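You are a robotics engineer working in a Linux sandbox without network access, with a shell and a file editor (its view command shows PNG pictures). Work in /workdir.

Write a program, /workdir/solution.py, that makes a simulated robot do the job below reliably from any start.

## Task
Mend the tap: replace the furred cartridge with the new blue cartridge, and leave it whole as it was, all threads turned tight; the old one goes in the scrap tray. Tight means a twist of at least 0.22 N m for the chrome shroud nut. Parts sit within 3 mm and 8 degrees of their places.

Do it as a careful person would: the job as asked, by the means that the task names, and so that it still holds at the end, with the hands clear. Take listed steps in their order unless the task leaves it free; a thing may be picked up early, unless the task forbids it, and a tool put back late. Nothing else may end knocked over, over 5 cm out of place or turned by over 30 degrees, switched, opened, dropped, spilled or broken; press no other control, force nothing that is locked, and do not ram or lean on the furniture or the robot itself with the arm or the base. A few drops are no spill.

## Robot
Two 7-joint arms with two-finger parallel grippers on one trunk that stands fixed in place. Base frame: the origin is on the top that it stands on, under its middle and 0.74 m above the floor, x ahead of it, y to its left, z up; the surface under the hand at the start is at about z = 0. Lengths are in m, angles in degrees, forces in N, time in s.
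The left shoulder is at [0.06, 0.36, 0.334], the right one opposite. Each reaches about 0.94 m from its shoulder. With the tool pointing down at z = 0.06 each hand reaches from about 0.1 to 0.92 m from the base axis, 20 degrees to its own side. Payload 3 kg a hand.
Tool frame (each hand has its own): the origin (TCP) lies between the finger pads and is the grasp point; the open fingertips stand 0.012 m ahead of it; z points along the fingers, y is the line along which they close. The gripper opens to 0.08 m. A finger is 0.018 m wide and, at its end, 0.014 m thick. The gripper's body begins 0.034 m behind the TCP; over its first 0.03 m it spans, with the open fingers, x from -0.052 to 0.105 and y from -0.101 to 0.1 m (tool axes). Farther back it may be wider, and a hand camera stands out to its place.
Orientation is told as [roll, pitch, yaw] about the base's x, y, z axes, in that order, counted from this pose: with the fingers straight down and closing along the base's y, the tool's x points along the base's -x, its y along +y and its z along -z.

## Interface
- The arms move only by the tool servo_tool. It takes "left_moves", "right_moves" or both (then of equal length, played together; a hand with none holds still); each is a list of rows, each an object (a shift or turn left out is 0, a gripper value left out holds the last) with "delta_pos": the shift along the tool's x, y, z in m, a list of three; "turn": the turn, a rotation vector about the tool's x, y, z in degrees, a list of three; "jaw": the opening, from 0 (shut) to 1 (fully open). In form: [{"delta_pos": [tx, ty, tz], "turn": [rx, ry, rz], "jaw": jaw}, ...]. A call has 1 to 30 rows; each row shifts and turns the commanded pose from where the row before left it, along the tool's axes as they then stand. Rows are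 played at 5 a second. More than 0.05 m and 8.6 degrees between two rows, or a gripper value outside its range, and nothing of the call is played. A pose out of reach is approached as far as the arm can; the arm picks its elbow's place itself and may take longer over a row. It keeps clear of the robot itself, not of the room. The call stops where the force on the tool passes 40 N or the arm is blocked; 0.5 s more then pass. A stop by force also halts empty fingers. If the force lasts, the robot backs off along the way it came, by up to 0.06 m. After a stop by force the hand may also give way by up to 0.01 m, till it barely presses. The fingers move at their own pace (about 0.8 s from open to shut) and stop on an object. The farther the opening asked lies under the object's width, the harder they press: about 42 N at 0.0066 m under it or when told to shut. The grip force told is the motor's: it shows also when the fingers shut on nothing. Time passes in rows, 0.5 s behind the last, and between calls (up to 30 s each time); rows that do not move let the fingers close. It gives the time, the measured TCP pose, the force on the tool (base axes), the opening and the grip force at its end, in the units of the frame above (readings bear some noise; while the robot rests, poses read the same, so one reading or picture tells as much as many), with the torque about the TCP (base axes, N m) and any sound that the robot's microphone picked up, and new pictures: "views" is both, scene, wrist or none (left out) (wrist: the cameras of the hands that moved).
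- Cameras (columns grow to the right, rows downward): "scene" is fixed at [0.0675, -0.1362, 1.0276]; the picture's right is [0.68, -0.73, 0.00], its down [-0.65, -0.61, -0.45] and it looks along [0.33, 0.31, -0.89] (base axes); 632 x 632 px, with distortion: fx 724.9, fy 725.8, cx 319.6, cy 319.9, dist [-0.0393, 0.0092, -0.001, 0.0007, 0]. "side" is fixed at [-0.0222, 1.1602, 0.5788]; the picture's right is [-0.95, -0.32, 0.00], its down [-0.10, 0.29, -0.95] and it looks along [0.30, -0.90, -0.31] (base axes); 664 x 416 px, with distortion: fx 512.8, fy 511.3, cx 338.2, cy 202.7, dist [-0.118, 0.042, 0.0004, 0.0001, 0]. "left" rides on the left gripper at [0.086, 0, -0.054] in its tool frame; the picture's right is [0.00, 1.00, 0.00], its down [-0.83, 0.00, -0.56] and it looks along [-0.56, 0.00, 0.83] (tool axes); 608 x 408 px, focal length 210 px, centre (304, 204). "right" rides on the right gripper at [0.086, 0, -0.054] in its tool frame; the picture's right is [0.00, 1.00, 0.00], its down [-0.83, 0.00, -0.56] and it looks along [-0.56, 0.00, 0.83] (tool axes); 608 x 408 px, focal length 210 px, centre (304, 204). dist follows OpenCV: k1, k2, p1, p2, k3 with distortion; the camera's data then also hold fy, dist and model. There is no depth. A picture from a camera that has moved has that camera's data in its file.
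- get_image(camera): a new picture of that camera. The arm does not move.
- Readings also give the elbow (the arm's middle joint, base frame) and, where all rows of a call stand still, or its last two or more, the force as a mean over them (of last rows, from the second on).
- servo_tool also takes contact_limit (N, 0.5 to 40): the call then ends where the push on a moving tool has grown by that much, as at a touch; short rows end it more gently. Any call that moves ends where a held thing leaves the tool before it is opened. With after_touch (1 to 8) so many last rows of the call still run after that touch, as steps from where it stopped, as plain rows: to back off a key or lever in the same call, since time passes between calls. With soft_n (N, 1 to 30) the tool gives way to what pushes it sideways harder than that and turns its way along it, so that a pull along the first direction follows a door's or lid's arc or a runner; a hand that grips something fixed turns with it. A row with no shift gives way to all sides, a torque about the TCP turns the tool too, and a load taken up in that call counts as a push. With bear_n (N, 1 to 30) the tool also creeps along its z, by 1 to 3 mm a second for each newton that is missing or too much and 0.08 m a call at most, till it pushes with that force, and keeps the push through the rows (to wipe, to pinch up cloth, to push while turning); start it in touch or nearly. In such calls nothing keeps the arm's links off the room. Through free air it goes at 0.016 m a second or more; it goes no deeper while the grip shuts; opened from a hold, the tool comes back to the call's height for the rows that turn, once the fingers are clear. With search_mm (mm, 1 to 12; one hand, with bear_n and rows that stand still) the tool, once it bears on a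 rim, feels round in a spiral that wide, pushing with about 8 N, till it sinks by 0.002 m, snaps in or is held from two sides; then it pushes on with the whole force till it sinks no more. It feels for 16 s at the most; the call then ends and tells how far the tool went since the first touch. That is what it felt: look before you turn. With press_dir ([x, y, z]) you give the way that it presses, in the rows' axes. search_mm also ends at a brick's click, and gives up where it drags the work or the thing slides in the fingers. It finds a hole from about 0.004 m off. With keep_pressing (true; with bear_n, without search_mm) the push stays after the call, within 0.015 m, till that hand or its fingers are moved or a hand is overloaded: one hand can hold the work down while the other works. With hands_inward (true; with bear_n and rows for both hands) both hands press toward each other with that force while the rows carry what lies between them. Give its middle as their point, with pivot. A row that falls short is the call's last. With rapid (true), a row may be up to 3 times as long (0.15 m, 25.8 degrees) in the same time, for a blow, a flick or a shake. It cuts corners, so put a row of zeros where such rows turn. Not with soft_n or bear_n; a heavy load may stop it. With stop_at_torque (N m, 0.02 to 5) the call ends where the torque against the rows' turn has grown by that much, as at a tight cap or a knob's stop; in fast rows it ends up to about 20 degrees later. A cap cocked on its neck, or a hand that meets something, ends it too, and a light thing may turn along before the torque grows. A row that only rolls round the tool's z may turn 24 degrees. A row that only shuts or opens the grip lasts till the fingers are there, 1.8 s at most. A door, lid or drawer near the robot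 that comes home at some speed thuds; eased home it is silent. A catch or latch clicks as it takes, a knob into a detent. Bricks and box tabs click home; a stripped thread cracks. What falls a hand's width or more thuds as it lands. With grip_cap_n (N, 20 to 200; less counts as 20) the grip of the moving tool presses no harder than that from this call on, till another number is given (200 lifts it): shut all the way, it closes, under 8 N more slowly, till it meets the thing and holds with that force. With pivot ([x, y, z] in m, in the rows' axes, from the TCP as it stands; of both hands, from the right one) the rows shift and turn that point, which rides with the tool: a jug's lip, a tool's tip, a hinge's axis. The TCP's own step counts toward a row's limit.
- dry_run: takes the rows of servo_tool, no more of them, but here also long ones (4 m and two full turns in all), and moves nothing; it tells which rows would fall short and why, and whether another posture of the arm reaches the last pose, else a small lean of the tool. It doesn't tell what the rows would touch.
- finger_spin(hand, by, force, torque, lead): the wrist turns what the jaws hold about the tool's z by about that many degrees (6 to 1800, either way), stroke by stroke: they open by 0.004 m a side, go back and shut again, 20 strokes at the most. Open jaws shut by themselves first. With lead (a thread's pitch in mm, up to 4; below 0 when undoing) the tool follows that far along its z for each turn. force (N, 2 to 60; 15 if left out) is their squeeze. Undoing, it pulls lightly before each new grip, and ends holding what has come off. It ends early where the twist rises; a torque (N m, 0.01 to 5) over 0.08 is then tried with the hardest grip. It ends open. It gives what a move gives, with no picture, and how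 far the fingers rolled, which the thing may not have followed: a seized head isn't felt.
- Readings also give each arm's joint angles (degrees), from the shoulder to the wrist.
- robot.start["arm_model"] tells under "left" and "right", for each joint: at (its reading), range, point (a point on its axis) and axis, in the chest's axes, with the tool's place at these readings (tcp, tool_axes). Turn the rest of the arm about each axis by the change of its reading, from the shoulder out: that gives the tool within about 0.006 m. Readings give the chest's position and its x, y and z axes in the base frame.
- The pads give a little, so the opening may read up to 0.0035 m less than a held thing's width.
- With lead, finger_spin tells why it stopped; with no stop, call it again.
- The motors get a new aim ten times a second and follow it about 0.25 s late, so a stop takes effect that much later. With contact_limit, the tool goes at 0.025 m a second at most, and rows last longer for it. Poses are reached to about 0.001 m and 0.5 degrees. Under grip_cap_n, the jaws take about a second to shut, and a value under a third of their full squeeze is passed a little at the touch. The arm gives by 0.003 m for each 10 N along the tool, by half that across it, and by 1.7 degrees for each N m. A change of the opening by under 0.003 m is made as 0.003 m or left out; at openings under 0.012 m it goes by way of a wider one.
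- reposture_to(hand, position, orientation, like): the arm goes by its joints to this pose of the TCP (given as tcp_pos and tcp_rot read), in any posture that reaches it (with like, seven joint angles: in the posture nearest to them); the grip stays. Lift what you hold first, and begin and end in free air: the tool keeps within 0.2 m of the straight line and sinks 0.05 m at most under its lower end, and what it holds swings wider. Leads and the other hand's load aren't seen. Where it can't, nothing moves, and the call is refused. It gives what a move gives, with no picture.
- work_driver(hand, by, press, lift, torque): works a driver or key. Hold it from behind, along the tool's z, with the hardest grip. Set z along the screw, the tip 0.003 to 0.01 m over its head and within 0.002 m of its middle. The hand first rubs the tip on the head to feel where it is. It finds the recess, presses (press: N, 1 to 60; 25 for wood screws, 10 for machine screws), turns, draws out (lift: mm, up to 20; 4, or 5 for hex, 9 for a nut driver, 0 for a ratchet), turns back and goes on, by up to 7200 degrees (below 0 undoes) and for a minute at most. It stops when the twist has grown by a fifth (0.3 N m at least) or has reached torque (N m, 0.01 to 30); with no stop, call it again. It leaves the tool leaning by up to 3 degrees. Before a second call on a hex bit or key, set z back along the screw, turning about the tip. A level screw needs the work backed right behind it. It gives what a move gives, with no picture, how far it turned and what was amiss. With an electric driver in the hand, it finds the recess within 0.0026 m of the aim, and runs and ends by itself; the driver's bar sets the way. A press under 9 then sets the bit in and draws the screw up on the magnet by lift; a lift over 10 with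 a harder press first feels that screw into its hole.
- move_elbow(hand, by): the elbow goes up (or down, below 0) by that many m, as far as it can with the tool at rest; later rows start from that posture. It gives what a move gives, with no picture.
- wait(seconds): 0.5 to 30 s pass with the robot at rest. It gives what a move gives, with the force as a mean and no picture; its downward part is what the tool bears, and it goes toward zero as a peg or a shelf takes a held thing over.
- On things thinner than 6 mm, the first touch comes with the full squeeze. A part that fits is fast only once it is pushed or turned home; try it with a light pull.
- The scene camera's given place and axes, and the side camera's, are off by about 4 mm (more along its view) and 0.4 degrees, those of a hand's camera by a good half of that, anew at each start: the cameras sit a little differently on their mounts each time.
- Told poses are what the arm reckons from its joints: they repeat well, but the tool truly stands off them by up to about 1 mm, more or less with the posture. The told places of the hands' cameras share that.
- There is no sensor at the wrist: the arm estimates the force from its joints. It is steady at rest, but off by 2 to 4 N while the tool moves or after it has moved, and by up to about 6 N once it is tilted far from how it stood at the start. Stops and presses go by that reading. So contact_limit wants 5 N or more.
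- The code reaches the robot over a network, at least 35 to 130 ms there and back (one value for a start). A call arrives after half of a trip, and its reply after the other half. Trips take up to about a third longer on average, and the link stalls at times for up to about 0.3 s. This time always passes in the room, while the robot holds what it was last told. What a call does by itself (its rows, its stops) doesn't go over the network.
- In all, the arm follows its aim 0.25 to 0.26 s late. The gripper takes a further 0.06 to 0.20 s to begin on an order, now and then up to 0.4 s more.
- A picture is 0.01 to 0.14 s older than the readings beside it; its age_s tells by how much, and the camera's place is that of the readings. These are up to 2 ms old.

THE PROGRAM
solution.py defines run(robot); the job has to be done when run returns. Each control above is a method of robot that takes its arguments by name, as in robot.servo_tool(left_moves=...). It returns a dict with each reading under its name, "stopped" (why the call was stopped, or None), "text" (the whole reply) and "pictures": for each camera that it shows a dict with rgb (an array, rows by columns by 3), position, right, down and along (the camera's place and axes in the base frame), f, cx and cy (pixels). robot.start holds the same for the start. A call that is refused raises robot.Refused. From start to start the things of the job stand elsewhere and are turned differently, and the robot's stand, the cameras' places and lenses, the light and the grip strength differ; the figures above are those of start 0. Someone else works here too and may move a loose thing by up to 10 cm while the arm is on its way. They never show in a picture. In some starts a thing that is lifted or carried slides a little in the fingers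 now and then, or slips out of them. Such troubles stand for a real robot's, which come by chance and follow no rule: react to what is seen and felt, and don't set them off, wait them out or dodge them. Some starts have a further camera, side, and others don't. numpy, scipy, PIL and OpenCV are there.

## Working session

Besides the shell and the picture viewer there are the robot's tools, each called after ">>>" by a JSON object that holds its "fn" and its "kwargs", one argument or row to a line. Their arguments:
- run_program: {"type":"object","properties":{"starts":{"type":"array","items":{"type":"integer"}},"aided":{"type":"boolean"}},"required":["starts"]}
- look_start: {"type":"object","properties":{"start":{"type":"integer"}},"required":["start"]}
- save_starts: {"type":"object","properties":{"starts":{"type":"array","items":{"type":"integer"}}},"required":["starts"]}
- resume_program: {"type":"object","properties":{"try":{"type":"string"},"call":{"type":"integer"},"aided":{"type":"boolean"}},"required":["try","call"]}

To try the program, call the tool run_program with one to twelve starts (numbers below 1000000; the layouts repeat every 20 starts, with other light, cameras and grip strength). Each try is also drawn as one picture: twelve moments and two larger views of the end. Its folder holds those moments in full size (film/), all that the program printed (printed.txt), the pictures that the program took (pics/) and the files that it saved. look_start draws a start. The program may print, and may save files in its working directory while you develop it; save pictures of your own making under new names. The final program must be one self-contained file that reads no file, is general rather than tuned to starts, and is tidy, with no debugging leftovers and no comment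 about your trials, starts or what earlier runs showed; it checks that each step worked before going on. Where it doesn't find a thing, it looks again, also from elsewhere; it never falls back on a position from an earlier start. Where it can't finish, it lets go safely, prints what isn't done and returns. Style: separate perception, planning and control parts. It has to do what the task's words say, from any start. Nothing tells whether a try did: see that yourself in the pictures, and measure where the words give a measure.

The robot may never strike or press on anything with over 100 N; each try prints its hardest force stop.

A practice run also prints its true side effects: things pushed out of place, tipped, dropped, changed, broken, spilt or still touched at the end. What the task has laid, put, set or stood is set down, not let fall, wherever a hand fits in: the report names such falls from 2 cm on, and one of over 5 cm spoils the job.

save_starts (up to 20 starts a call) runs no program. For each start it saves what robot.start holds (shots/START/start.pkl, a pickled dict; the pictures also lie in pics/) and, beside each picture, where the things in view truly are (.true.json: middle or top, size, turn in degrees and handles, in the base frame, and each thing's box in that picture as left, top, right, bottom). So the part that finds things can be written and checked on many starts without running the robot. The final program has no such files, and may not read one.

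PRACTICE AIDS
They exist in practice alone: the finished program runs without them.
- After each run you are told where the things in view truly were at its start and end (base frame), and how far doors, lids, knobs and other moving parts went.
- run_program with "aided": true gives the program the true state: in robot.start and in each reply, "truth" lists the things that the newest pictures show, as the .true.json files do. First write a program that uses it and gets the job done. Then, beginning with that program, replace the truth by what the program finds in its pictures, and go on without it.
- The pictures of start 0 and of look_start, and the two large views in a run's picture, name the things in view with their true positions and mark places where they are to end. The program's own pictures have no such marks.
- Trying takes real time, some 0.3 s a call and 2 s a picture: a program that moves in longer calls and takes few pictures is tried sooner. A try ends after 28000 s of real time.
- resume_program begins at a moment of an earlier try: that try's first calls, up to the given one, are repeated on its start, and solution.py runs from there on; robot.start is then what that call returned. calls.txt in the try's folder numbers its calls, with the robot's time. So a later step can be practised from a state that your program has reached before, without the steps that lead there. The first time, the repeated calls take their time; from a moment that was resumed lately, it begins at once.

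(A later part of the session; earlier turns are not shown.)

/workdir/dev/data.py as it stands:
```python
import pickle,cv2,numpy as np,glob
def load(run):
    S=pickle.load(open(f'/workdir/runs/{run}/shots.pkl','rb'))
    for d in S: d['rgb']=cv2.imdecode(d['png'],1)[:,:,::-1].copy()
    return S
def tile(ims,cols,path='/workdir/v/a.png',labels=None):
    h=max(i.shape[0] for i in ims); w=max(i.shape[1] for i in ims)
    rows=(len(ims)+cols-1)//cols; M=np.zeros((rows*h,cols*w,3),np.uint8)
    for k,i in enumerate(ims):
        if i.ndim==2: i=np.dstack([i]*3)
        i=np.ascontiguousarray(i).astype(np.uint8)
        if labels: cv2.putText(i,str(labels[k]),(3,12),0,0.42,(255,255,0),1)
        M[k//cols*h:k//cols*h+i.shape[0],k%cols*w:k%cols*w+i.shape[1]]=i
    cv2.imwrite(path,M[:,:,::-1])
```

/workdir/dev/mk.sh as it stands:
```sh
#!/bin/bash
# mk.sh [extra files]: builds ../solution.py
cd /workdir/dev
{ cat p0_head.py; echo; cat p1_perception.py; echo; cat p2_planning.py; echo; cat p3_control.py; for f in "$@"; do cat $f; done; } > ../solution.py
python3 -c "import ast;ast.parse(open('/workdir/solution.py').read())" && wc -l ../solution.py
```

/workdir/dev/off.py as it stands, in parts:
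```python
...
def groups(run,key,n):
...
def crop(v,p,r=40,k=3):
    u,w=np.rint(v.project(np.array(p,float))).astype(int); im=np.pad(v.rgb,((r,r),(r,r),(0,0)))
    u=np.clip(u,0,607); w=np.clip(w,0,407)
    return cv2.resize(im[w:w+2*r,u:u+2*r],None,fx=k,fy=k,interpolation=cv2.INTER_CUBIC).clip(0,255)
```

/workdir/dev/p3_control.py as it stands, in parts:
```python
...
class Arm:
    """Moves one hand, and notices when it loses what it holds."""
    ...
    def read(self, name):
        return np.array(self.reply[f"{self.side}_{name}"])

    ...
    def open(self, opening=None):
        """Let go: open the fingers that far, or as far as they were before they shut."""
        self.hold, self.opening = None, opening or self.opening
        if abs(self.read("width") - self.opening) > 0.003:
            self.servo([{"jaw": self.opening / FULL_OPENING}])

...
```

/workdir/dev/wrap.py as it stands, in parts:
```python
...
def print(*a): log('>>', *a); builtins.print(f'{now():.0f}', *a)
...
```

```bash
cd /workdir/runs; awk '$1>240 && $1<330' 027_start6/log.txt | cut -c1-200 | awk '/ dry /{n++; if(n%6!=1) next} {print}' | head -40; echo; awk '$1>380 && $1<800' 027_start8/log.txt | grep -v "roll\|shut_on\|fit_again survey\|tray err\|examine \(head\|blue\|furred\)" | cut -c1-190 | awk '/ dry /{n++; if(n%8!=1) next} {print}' | head -70
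```

```text
 243.9   find_rectangle survey tray err [ 2.3 -0.8] 3 
 243.9   fit_again survey blue cartridge at [292.4 143.4  42. ] lean 0 score 0.42 err [ 1.4 -0.6 -0. ] tilt 0 
 243.9   fit_again survey head at [198.8 -32.1  14.5] lean 0 score 0.64 err [ 0.8 -0.1 -0.5] tilt 0 
 243.9   fit_again survey shroud nut at [188.8  66.6  14.5] lean 0 score 0.47 err [ 0.8 -0.4 -0.5] tilt 0 
 254.7   fit_on_tap sight_tap furred cartridge at [385.4 -29.8 108. ] lean 0 score 0.45 err [0.4 0.2 0. ] tilt 0 
 254.7  take_from_tap(furred cartridge,.,.)
 264.4   shut_on(furred cartridge) -> . <[385.5 -29.5 115.8] y90 t-0> w 26.6 F [-0.3  0.  -0.3] Tz -0.12
 271.0   find_rectangle sight_tray tray err [1.  0.2] 0 
 271.0  dry <[402.4 110.2 199.8] y55 t0><[401.  131.2  53.5] y100 t0>  row 2, 3 (row 2: joint 1 at its end (1 is at the shoulder); short by 0.06 m and 41.0 degrees; another
 271.0  dry <[402.4 110.2 199.8] y55 t0><[411.  141.2  53.5] y100 t0>  row 2, 3 (row 2: joint 1 at its end (1 is at the shoulder); short by 0.066 m and 43.0 degrees; anothe
 271.0  dry <[402.4 110.2 199.8] y55 t0><[401.  141.2  53.5] y55 t0>  row 2, 3 (row 2: joint 1 at its end (1 is at the shoulder); short by 0.066 m and 0.0 degrees; another
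 271.0  dry <[402.4 110.2 199.8] y55 t0><[401.6 133.   55.8] y70 t15>  row 2, 3 (row 2: joint 1 at its end (1 is at the shoulder); short by 0.063 m and 21.0 degrees; anothe
 271.0  dry <[402.4 110.2 199.8] y55 t0><[400.6 153.1  55.8] y100 t15>  row 2, 3 (row 2: joint 1 at its end (1 is at the shoulder); short by 0.072 m and 47.0 degrees; anothe
 271.0 >> Trying again: the tray is out of reach.
 271.0 recover()
 274.9  set_down(<[278.   67.   49.5] y250 t0>)
 286.4   feel_down(0.0495,0.0140) -> True <[277.7  67.2  49.8] y250 t-0> w 26.6 F [ 0.9 -0.1  1. ] Tz -0.02
 288.8    fit_again confirm furred cartridge at [278.7  67.7  42. ] lean 0 score 0.50 err [ 0.7 -0.3  0. ] tilt 0 
 288.8    fit_again confirm furred cartridge at [278.7  67.7  42. ] lean 0 score 0.50 err [ 0.7 -0.3  0. ] tilt 0 
 288.8 scrap()
 302.6   find_rectangle survey tray err [ 0.6 -0.7] -0 
 302.6   fit_again survey blue cartridge at [292.  143.7  42. ] lean 0 score 0.41 err [ 1.  -0.3 -0. ] tilt 0 
 302.6   fit_again survey head at [198.5 -32.3  14.5] lean 0 score 0.64 err [ 0.5 -0.3 -0.5] tilt 0 
 302.6   fit_again survey shroud nut at [188.6  66.5  14.5] lean 0 score 0.40 err [ 0.6 -0.5 -0.5] tilt 0 
 302.6   fit_again survey furred cartridge at [278.9  67.2  42. ] lean 0 score 0.39 err [ 0.9 -0.8  0. ] tilt 0 
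 311.6   fit_loose examine furred cartridge at [278.6  67.3  42. ] lean 0 score 0.49 err [ 0.6 -0.7 -0. ] tilt 0 next [(90, 0.15), (90, 0.14)] 
 311.6  take_loose(furred cartridge,.,.,<[278.6  67.3  49.5] y258 t0>)
 316.7    fit_again confirm furred cartridge at [278.4  67.4  42. ] lean 0 score 0.48 err [ 0.4 -0.6 -0. ] tilt 0 
 316.7    fit_again confirm furred cartridge at [278.5  67.4  42. ] lean 0 score 0.49 err [ 0.5 -0.6 -0. ] tilt 0 
 321.4   shut_on(furred cartridge) -> . <[278.   67.6  50.5] y258 t-0> w 26.3 F [ 0.7  0.3 -1. ] Tz -0.16

 388.0   fit_loose examine shroud nut at [216.2  11.   14.5] lean 0 score 0.46 err [ 0.2 -1.  -0.5] tilt 0 next [(180, 0.25), (90, 0.24)] 
 388.0  lobe_yaw put_on shroud nut err 0.0 
 388.0  take_loose(shroud nut,.,.,<[216.2  11.   18. ] y108 t0>)
 394.4    fit_again confirm shroud nut at [211.2  20.6  14.5] lean 0 score 0.07 err [ 65.2 -36.4  -0.5] tilt 0 
 394.4 >> Trying again: the shroud nut isn't where it should be.
 394.4 recover()
 397.9 put_on(shroud nut)
 408.5   fit_on_tap sight_tap blue cartridge at [385.  168.1 108. ] lean 0 score 0.48 err [-1.  -1.9  0. ] tilt 0 
 417.8   fit_loose examine shroud nut at [185.3  22.9  24.5] lean 90 score 0.08 err [ 50.3 -41.1   9.5] tilt 0 next [(90, 0.08), (90, 0.08)] 
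 433.0  fit_loose put_on shroud nut at [202.7  92.6  14.5] lean 180 score 0.37 err [67.7 28.6 -0.5] tilt 0 next [(0, 0.32), (90, 0.27)] [14.5s]
 457.7   fit_loose examine shroud nut at [199.7  92.3  14.5] lean 180 score 0.29 err [64.7 28.3 -0.5] tilt 0 next [(0, 0.25), (90, 0.2)] 
 457.7   dry <[202.8 112.5 114.5] y83 t0><[346.  381.4 136.5] y79 t0>  row 2, 3 (row 2: the arm would meet the other arm; short by 0.195 m and 2.0 degrees; another posture 
 457.7   dry <[202.8 112.5 114.5] y83 t0><[286.  401.4 136.5] y109 t0>  row 2, 3 (row 2: the arm would meet the other arm; short by 0.204 m and 18.0 degrees; no clear postur
 471.4   fit_loose examine shroud nut at [345.7 397.7  36.5] lean 90 score 0.23 err [210.7 333.7  21.5] tilt 0 next [(90, 0.23), (90, 0.19)] 
 480.8   fit_loose examine shroud nut at [344.4 384.4  36.5] lean 90 score 0.21 err [209.4 320.4  21.5] tilt 0 next [(90, 0.19), (90, 0.18)] 
 490.9   fit_loose examine shroud nut at [312.7 211.   36.5] lean 90 score 0.26 err [177.7 147.   21.5] tilt 0 next [(90, 0.24), (90, 0.24)] 
 490.9 >> Trying again: the shroud nut isn't to be found.
 490.9 recover()
 494.6 put_on(shroud nut)
 504.0   fit_on_tap sight_tap blue cartridge at [387.2 168.4 108. ] lean 0 score 0.46 err [ 1.2 -1.6  0. ] tilt 0 
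 512.6   fit_on_tap fell_on_tap shroud nut at [382.8 169.2 104.5] lean 0 score 0.22 err [247.8 105.2  89.5] tilt 0 
 526.5  fit_loose put_on shroud nut at [201.3  92.7  14.5] lean 180 score 0.34 err [66.3 28.7 -0.5] tilt 0 next [(0, 0.31), (90, 0.26)] [14.7s]
 550.6   fit_loose examine shroud nut at [199.3  91.4  14.5] lean 180 score 0.34 err [64.3 27.4 -0.5] tilt 0 next [(0, 0.29), (90, 0.24)] 
 561.7   fit_loose examine shroud nut at [418.9 -86.2  24.5] lean 90 score 0.22 err [ 283.9 -150.2    9.5] tilt 0 next [(90, 0.21), (90, 0.19)] 
 572.2   fit_loose examine shroud nut at [500.9 139.7  24.5] lean 90 score 0.25 err [365.9  75.7   9.5] tilt 0 next [(90, 0.22), (90, 0.18)] 
 583.2   fit_loose examine shroud nut at [211.3 158.   24.5] lean 90 score 0.23 err [76.3 94.   9.5] tilt 0 next [(90, 0.23), (90, 0.23)] 
 583.2 >> Trying again: the shroud nut isn't to be found.
 583.2 recover()
 587.7 put_on(shroud nut)
 597.5   fit_on_tap sight_tap blue cartridge at [387.5 168.6 108. ] lean 0 score 0.45 err [ 1.5 -1.4  0. ] tilt 0 
 606.2   fit_on_tap fell_on_tap shroud nut at [388.6 169.6 106.5] lean 0 score 0.22 err [253.6 105.6  91.5] tilt 0 
 618.7  fit_loose put_on shroud nut at [136.4  61.   14.5] lean 0 score 0.35 err [ 1.4 -3.  -0.5] tilt 0 next [(180, 0.35), (90, 0.32)] [14.5s]
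 645.6   fit_loose examine shroud nut at [135.2  62.3  14.5] lean 0 score 0.43 err [ 0.2 -1.7 -0.5] tilt 0 next [(180, 0.22), (90, 0.2)] 
 645.6  lobe_yaw put_on shroud nut err 0.0 
 645.6  dry <[136.3  80.9 114.4] y60 t-0><[135.2  62.3  18. ] y172 t0>  row 4 (row 4: the arm would meet the robot's body; short by 0.059 m and 0.0 degrees; another posture 
 645.6  rearrange(shroud nut,.,.)
 645.6   lobe_yaw rearrange shroud nut err 0.0 
 645.6   dry <[136.3  80.9 114.4] y60 t-0><[135.2  62.3  18. ] y232 t0>  row 5 (row 5: the arm would meet the robot's body; short by 0.071 m and 0.0 degrees; another posture 
 645.6   take_loose(shroud nut,.,.,<[135.2  62.3  20. ] y52 t15>)
 651.2     fit_again confirm shroud nut at [135.1  62.2  14.5] lean 0 score 0.42 err [ 0.1 -1.8 -0.5] tilt 0 
 651.2     fit_again confirm shroud nut at [135.1  62.3  14.5] lean 0 score 0.43 err [ 0.1 -1.7 -0.5] tilt 0 
 657.6   set_down(<[251.  31.  20.] y52 t15>)
 664.1    feel_down(0.0200,0.0140) -> True <[250.3  30.9  19.6] y52 t15> w 48.2 F [-0.1 -1.6  0.2] Tz -0.02
 666.7     fit_again confirm shroud nut at [250.5  30.4  14.8] lean 0 score 0.43 err [-0.5 -1.6 -0.2] tilt 0 
 666.7     fit_again confirm shroud nut at [250.5  30.4  14.8] lean 0 score 0.43 err [-0.5 -1.6 -0.2] tilt 0 
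 674.5   fit_loose examine shroud nut at [250.9  30.3  14.5] lean 0 score 0.43 err [-0.1 -1.7 -0.5] tilt 0 next [(180, 0.25), (90, 0.22)] 
 674.5  lobe_yaw put_on shroud nut err 1.0 
 674.5  take_loose(shroud nut,.,.,<[250.9  30.3  18. ] y113 t0>)
 679.8    fit_again confirm shroud nut at [251.   29.8  14.5] lean 0 score 0.46 err [ 0.  -2.2 -0.5] tilt 0 
 679.8    fit_again confirm shroud nut at [250.9  30.1  14.5] lean 0 score 0.43 err [-0.1 -1.9 -0.5] tilt 0 
 686.8  seat(103.2294)
 697.5   feel_down(0.1128,0.0040) -> True <[386.9 169.3 121.2] y103 t-0> w 48.5 F [ 0.7 -0.2 -1.4] Tz -0.01
 697.5   note [385.3 168.3 115.9] ['the right tool went since the first touch: [-0.0012, -0.001, -0.0047]', 'stopped in row 10 (right hand): it sank and bears again, or is held from two side
 702.5   fit_slide seat -0.0000 true 0.0031985431454299856 
 702.5 >> Trying again: the shroud nut doesn't go onto the tap.
 702.5 recover()
 705.1  set_down(<[260.1  31.4  18.2] y73 t0>)
 713.2   feel_down(0.0182,0.0140) -> True <[259.9  31.8  21.7] y73 t0> w 48.2 F [ 0.7 -1.9  0.4] Tz 0.08
 715.8    fit_again confirm shroud nut at [260.9  33.9  14.5] lean 0 score 0.45 err [-0.1  0.9 -0.5] tilt 0 
 715.8    fit_again confirm shroud nut at [260.9  33.9  14.5] lean 0 score 0.45 err [-0.1  0.9 -0.5] tilt 0 
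 715.8 put_on(shroud nut)
 726.3   fit_on_tap sight_tap blue cartridge at [385.2 169.7 108. ] lean 0 score 0.52 err [ 0.2 -0.3  0. ] tilt 0 
 734.7   fit_loose examine shroud nut at [261.3  33.1  14.5] lean 0 score 0.45 err [ 0.3  0.1 -0.5] tilt 0 next [(180, 0.24), (90, 0.23)] 
 734.7  lobe_yaw put_on shroud nut err 1.0 
 734.7  rearrange(shroud nut,.,.)
 734.7   lobe_yaw rearrange shroud nut err 1.0 
 734.7   take_loose(shroud nut,.,.,<[261.3  33.1  20. ] y104 t15>)
 740.2     fit_again confirm shroud nut at [260.7  34.1  14.5] lean 0 score 0.50 err [-0.3  1.1 -0.5] tilt 0 
 740.2     fit_again confirm shroud nut at [261.   33.5  14.5] lean 0 score 0.44 err [ 0.   0.5 -0.5] tilt 0 
 747.0   set_down(<[278.  13.  20.] y134 t15>)
```

```bash
cd /workdir; python3 - <<'E'
import pickle,json,glob
s=pickle.load(open('shots/0/start.pkl','rb'))
for j in s['arm_model']['right']['joints'] if 'joints' in s['arm_model']['right'] else s['arm_model']['right']: print(j)
for f in sorted(glob.glob('shots/0/pics/*.true.json'))[:3]:
    d=json.load(open(f))
    for x in (d if isinstance(d,list) else d.get('things',d)):
        if 'leaflet' in str(x) or 'parts board' in str(x): print(x)
import numpy as np
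for i in range(20):
    T={}
    for f in glob.glob(f'shots/{i}/pics/*.true.json'):
        d=json.load(open(f))
        for x in (d if isinstance(d,list) else d.get('things',d)): T[x['name']]=x
    l=T.get('pillar tap leaflet'); b=T.get('pillar tap body')
    print(i,l and b and (np.round(np.array(l['centre'])-b['centre'],3),l['yaw']),end='; ')
E
python3 -c "
import cv2
a=cv2.imread('/workdir/runs/027_start3/film.png'); print(a.shape)"; ls runs/027_start3/film | head -20
```

```text
at
range
point
axis
slides
tcp
tool_axes
{'name': 'pillar tap leaflet', 'centre': [0.613, 0.029, 0.133], 'size': [0.42, 0.193, 0.265], 'yaw': -92.0, 'tilt': 0, 'foot_top_z': [0.0, 0.265], 'box': [2, 124, 290, 277]}
{'name': 'pillar tap leaflet', 'centre': [0.613, 0.029, 0.133], 'size': [0.42, 0.193, 0.265], 'yaw': -92.0, 'tilt': 0, 'foot_top_z': [0.0, 0.265], 'box': [298, 19, 608, 201]}
{'name': 'pillar tap leaflet', 'centre': [0.613, 0.029, 0.133], 'size': [0.42, 0.193, 0.265], 'yaw': -92.0, 'tilt': 0, 'foot_top_z': [0.0, 0.265], 'box': [343, 113, 643, 453]}
0 None; 1 (array([0.257, 0.103, 0.076]), -91.0); 2 (array([0.257, 0.116, 0.076]), -91.0); 3 (array([0.251, 0.053, 0.076]), -88.0); 4 None; 5 None; 6 None; 7 (array([0.243, 0.14 , 0.076]), -89.0); 8 (array([0.251, 0.107, 0.076]), -87.0); 9 (array([0.257, 0.125, 0.076]), -88.0); 10 (array([0.247, 0.102, 0.076]), -91.0); 11 (array([0.247, 0.106, 0.076]), -90.0); 12 (array([0.248, 0.12 , 0.076]), -90.0); 13 (array([0.256, 0.098, 0.076]), -89.0); 14 (array([0.253, 0.075, 0.076]), -93.0); 15 (array([0.248, 0.12 , 0.076]), -90.0); 16 (array([0.251, 0.092, 0.076]), -88.0); 17 (array([0.248, 0.12 , 0.076]), -90.0); 18 (array([0.256, 0.129, 0.076]), -92.0); 19 (array([0.256, 0.114, 0.076]), -87.0); (1000, 1280, 3)
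00_0s.png
01_30s.png
02_61s.png
03_95s.png
04_123s.png
05_159s.png
06_188s.png
07_238s.png
08_322s.png
09_407s.png
10_479s.png
11_596s.png
```

View /workdir/runs/027_start3/film.png

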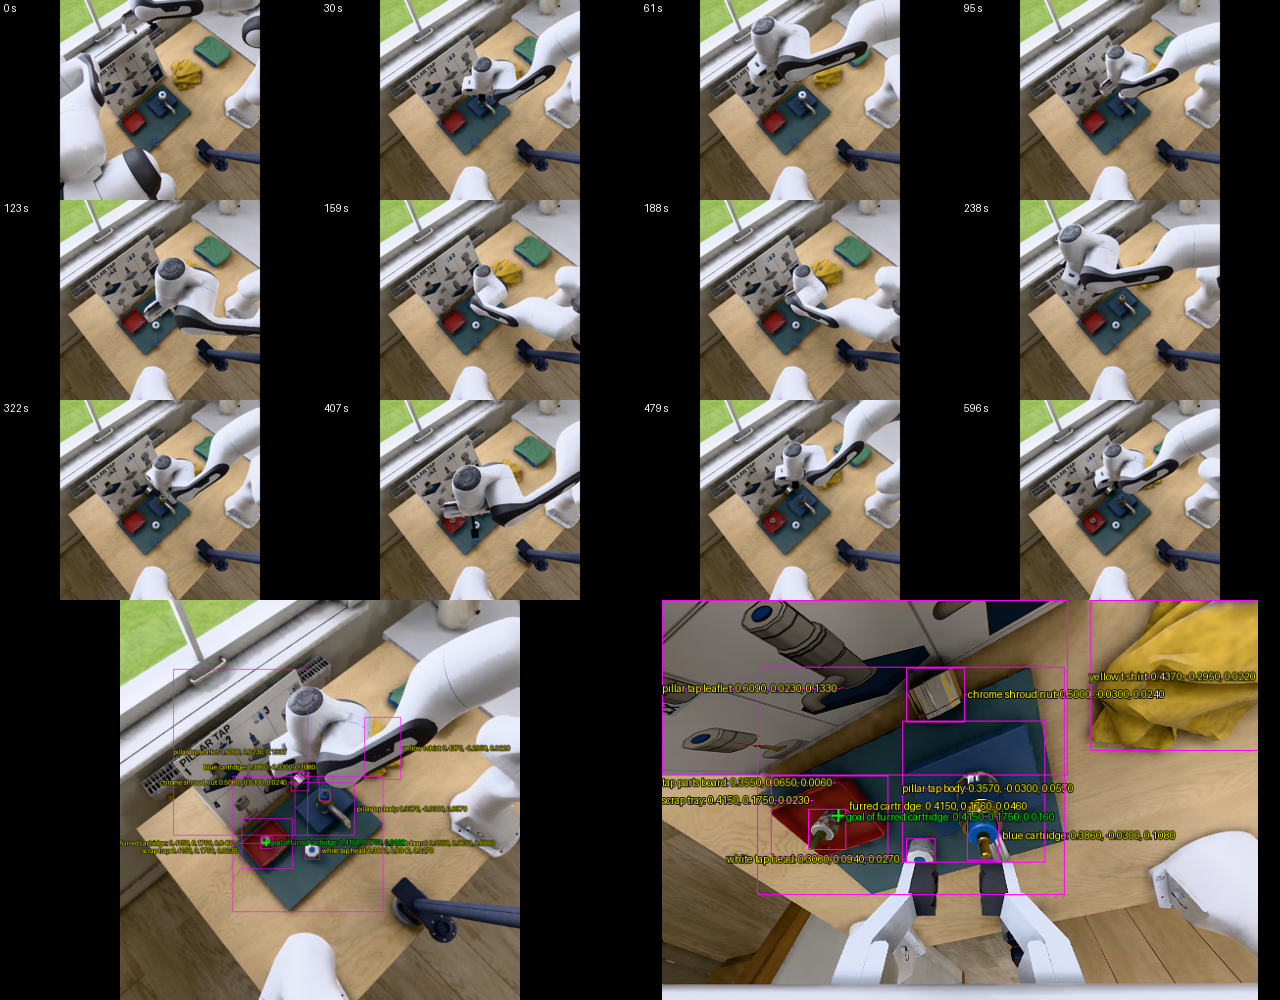

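```bash
cd /workdir/dev; python3 - <<'E'
import pickle,numpy as np
s=pickle.load(open('../shots/0/start.pkl','rb')); m=s['arm_model']['right']
for k in m: print(k,np.round(np.array(m[k],float),3).tolist())
E
grep -n " 27[01]\.[0-9] s" ../runs/027_start6/calls.txt | head -4
cat > x3.py <<'E'
np.set_printoptions(precision=3, suppress=True, linewidth=200)
def run(robot):
    A=Arm(robot,'right')
    def show(t): print(t,A.read('joint angles'),A.read('elbow'),A.read('tcp_pos'),[l[:200] for l in A.reply['text'].split('\n') if not l.startswith(('left_', 'right_', 'chest', 't:'))])
    show('start')
    for by in (0.3,0.3):
        A.reply=robot.move_elbow(hand='right',by=by); show(f'elbow {by}')
    q=A.read('joint angles'); like=q.copy(); like[0]+=like[2]; like[2]=0; like[4]=0
    A.reply=robot.reposture_to(hand='right',position=A.read('tcp_pos').tolist(),orientation=A.read('tcp_rot').tolist(),like=like.tolist()); show('reposture')
E
./mk.sh x3.py
```

```text
at [12.89, 9.79, 4.68, 99.27, -0.83, 70.97, 17.73]
range [[-164.0, 164.0], [-99.0, 99.0], [-164.0, 164.0], [6.0, 174.0], [-164.0, 164.0], [-33.0, 179.0], [-209.0, 119.0]]
point [[0.06, -0.36, 0.0], [0.06, -0.36, 0.0], [0.112, -0.348, 0.311], [0.19, -0.323, 0.298], [0.562, -0.206, 0.25], [0.562, -0.206, 0.25], [0.645, -0.179, 0.143]]
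axis [[0.0, 0.0, 1.0], [-0.223, 0.975, 0.0], [0.166, 0.038, 0.986], [-0.301, 0.954, 0.014], [0.9, 0.289, -0.326], [-0.305, 0.952, 0.0], [0.0, 0.0, -1.0]]
slides [0.0, 0.0, 0.0, 0.0, 0.0, 0.0, 0.0]
tcp [0.645, -0.179, 0.043]
tool_axes [[-1.0, -0.001, -0.0], [-0.001, 1.0, 0.0], [0.0, 0.0, -1.0]]
152:152 271.0 s servo_tool
153:153 271.1 s get_image
154:154 271.3 s dry_run
155:155 271.4 s dry_run
1330 ../solution.py
```

>>> {"fn": "resume_program", "kwargs": {
  "try": "027_start6",
  "call": 152
}}

```text
start 6: the program ran to its end; ended at 277 s after 3 calls; force stops 0; side effects: tp old is still touched; picture: runs/032_start6/film.png
truly, at the start (base frame, m): blue cartridge middle [0.291, 0.144, 0.042], turned -144.0 degrees; chrome shroud nut middle [0.385, -0.03, 0.104], turned -90.0 degrees; white tap head middle [0.385, -0.03, 0.137], turned -90.0 degrees; scrap top [0.4, 0.131, 0.016], turned -98.0 degrees; pillar tap leaflet middle [0.608, 0.105, 0.133], turned -92.0 degrees; scrap tray middle [0.4, 0.131, 0.023], turned -98.0 degrees; east sash window middle [1.015, -0.05, 0.552], slid to 0.0 (shut 0.0, open 0.45); yellow t-shirt middle [0.437, -0.295, 0.022], its own corners (two of the hem, then the upper outer ends) [[0.386, -0.318, 0.003], [0.441, -0.289, 0.002], [0.469, -0.357, 0.001], [0.393, -0.18, 0.002]], the middle of its top edge [0.482, -0.26, 0.002], 22% lying open
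truly, at the end (base frame, m): blue cartridge middle [0.291, 0.144, 0.042], turned -144.0 degrees; chrome shroud nut middle [0.188, 0.067, 0.015], turned 92.0 degrees; white tap head middle [0.198, -0.032, 0.015], turned -165.0 degrees; furred cartridge middle [0.403, 0.11, 0.192], turned -125.0 degrees; scrap top [0.4, 0.131, 0.016], turned -98.0 degrees; scrap tray middle [0.4, 0.131, 0.023], turned -98.0 degrees; tap parts board middle [0.355, 0.065, 0.006], turned -90.0 degrees; pillar tap body middle [0.357, -0.03, 0.057], turned -90.0 degrees; pillar tap leaflet middle [0.608, 0.105, 0.133], turned -92.0 degrees; yellow t-shirt middle [0.437, -0.295, 0.022], its own corners (two of the hem, then the upper outer ends) [[0.386, -0.318, 0.003], [0.441, -0.289, 0.002], [0.469, -0.357, 0.001], [0.393, -0.18, 0.002]], the middle of its top edge [0.482, -0.26, 0.002], 22% lying open
truly, parts that move: east sash window slides from 0 (shut) to 450 (open) mm: 0 at the start, 0 to 0 on the way, 0 at the end
start [163.8 -62.6 -94.9 114.  -66.3  75.3  38.3] [ 0.356 -0.36   0.473] [0.403 0.11  0.2  ] ["right joints allow a turn about the tool's z of: [80.0, -250.0]"]
elbow 0.3 [163.8 -62.6 -94.9 114.  -66.3  75.3  38.3] [ 0.356 -0.36   0.473] [0.403 0.11  0.2  ] ['right hand out of reach, approached as far as the arm can: row 1']
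elbow 0.3 [163.8 -62.6 -94.9 114.  -66.3  75.3  38.3] [ 0.356 -0.36   0.473] [0.403 0.11  0.2  ] ['right hand out of reach, approached as far as the arm can: row 1']
reposture [ 56.9  15.3  -3.  119.2   0.9  45.8  -1.9] [ 0.153 -0.226  0.617] [0.403 0.11  0.2  ] []
```

```bash
cd /workdir/dev; awk '$1>237 && $1<620' ../runs/027_start9/log.txt | grep -v "roll\|shut_on\|fit_again survey\|tray err\|examine \(head\|blue\|furred\)\| dry " | cut -c1-170 | tail -22; cat > u3.py <<'E'
from off import *
ims=[]
for V,T,t,tag in groups('027_start9','fell_on_tap',2)[:3]:
    x=T['chrome shroud nut']; print(t,x)
    ims+=[crop(v,x['centre'],50,3) for v in V]
tile(ims,6)
E
python3 u3.py
```

```text
 409.7 >> Trying again: the shroud nut isn't to be found.
 409.7 recover()
 413.8 take_off(shroud nut)
 436.1   fit_on_tap fell_on_tap shroud nut at [389.3 -34.5 104.5] lean 0 score 0.13 err [ -2.7   1.5 -17.5] tilt 34 
 448.2  fit_loose take_off shroud nut at [186.2 -40.5  14.5] lean 180 score 0.39 err [-205.8   -4.5 -107.5] tilt 34 next [(180, 0.39), (180, 0.39)] [14.8s]
 473.1   fit_loose examine shroud nut at [186.7 -40.7  14.5] lean 180 score 0.36 err [-205.3   -4.7 -107.5] tilt 34 next [(0, 0.25), (90, 0.19)] 
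 484.0   fit_loose examine shroud nut at [433.7 120.6  40.5] lean 90 score 0.26 err [ 41.7 156.6 -81.5] tilt 34 next [(90, 0.25), (90, 0.24)] 
 484.0   fit_askew examine shroud nut at [433.  126.3  35.3] lean 77 score 0.34 err [ 41.  162.3 -86.7] tilt 34 
 493.5   fit_loose examine shroud nut at [350.7 122.6  40.5] lean 90 score 0.24 err [-41.3 158.6 -81.5] tilt 34 next [(90, 0.22), (90, 0.2)] 
 503.2   fit_loose examine shroud nut at [387.5  85.   40.5] lean 90 score 0.27 err [ -4.5 121.  -81.5] tilt 34 next [(90, 0.26), (90, 0.24)] 
 503.2   fit_askew examine shroud nut at [385.4  88.4  38. ] lean 79 score 0.33 err [ -6.6 124.4 -84. ] tilt 34 
 503.2 >> Trying again: the shroud nut isn't to be found.
 503.2 recover()
 507.4 take_off(shroud nut)
 529.9   fit_on_tap fell_on_tap shroud nut at [391.  -31.4 104.5] lean 0 score 0.20 err [ -1.    4.6 -17.5] tilt 34 
 542.0  fit_loose take_off shroud nut at [186.8 -40.2  14.5] lean 180 score 0.40 err [-205.2   -4.2 -107.5] tilt 34 next [(180, 0.4), (180, 0.4)] [14.9s]
 566.2   fit_loose examine shroud nut at [186.9 -40.5  14.5] lean 180 score 0.38 err [-205.1   -4.5 -107.5] tilt 34 next [(180, 0.38), (0, 0.27)] 
 575.9   fit_loose examine shroud nut at [347.9 -93.   56.5] lean 90 score 0.23 err [-44.1 -57.  -65.5] tilt 34 next [(90, 0.21), (90, 0.2)] 
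 586.3   fit_loose examine shroud nut at [358.2 129.8  40.5] lean 90 score 0.22 err [-33.8 165.8 -81.5] tilt 34 next [(90, 0.22), (90, 0.2)] 
 586.3   fit_askew examine shroud nut at [352.  139.4  43. ] lean 120 score 0.36 err [-40.  175.4 -79. ] tilt 34 
 596.1   fit_loose examine shroud nut at [390.2  87.7  40.5] lean 90 score 0.35 err [ -1.8 123.7 -81.5] tilt 34 next [(90, 0.29), (90, 0.27)] 
 596.1 scrap()
249.9 {'name': 'chrome shroud nut', 'centre': [0.392, -0.036, 0.122], 'size': [0.05, 0.05, 0.029], 'yaw': 57.0, 'tilt': 34, 'foot_top_z': [0.093, 0.15]}
339.7 {'name': 'chrome shroud nut', 'centre': [0.392, -0.036, 0.122], 'size': [0.05, 0.05, 0.029], 'yaw': 57.0, 'tilt': 34, 'foot_top_z': [0.093, 0.15]}
429.5 {'name': 'chrome shroud nut', 'centre': [0.392, -0.036, 0.122], 'size': [0.05, 0.05, 0.029], 'yaw': 57.0, 'tilt': 34, 'foot_top_z': [0.093, 0.15]}
```

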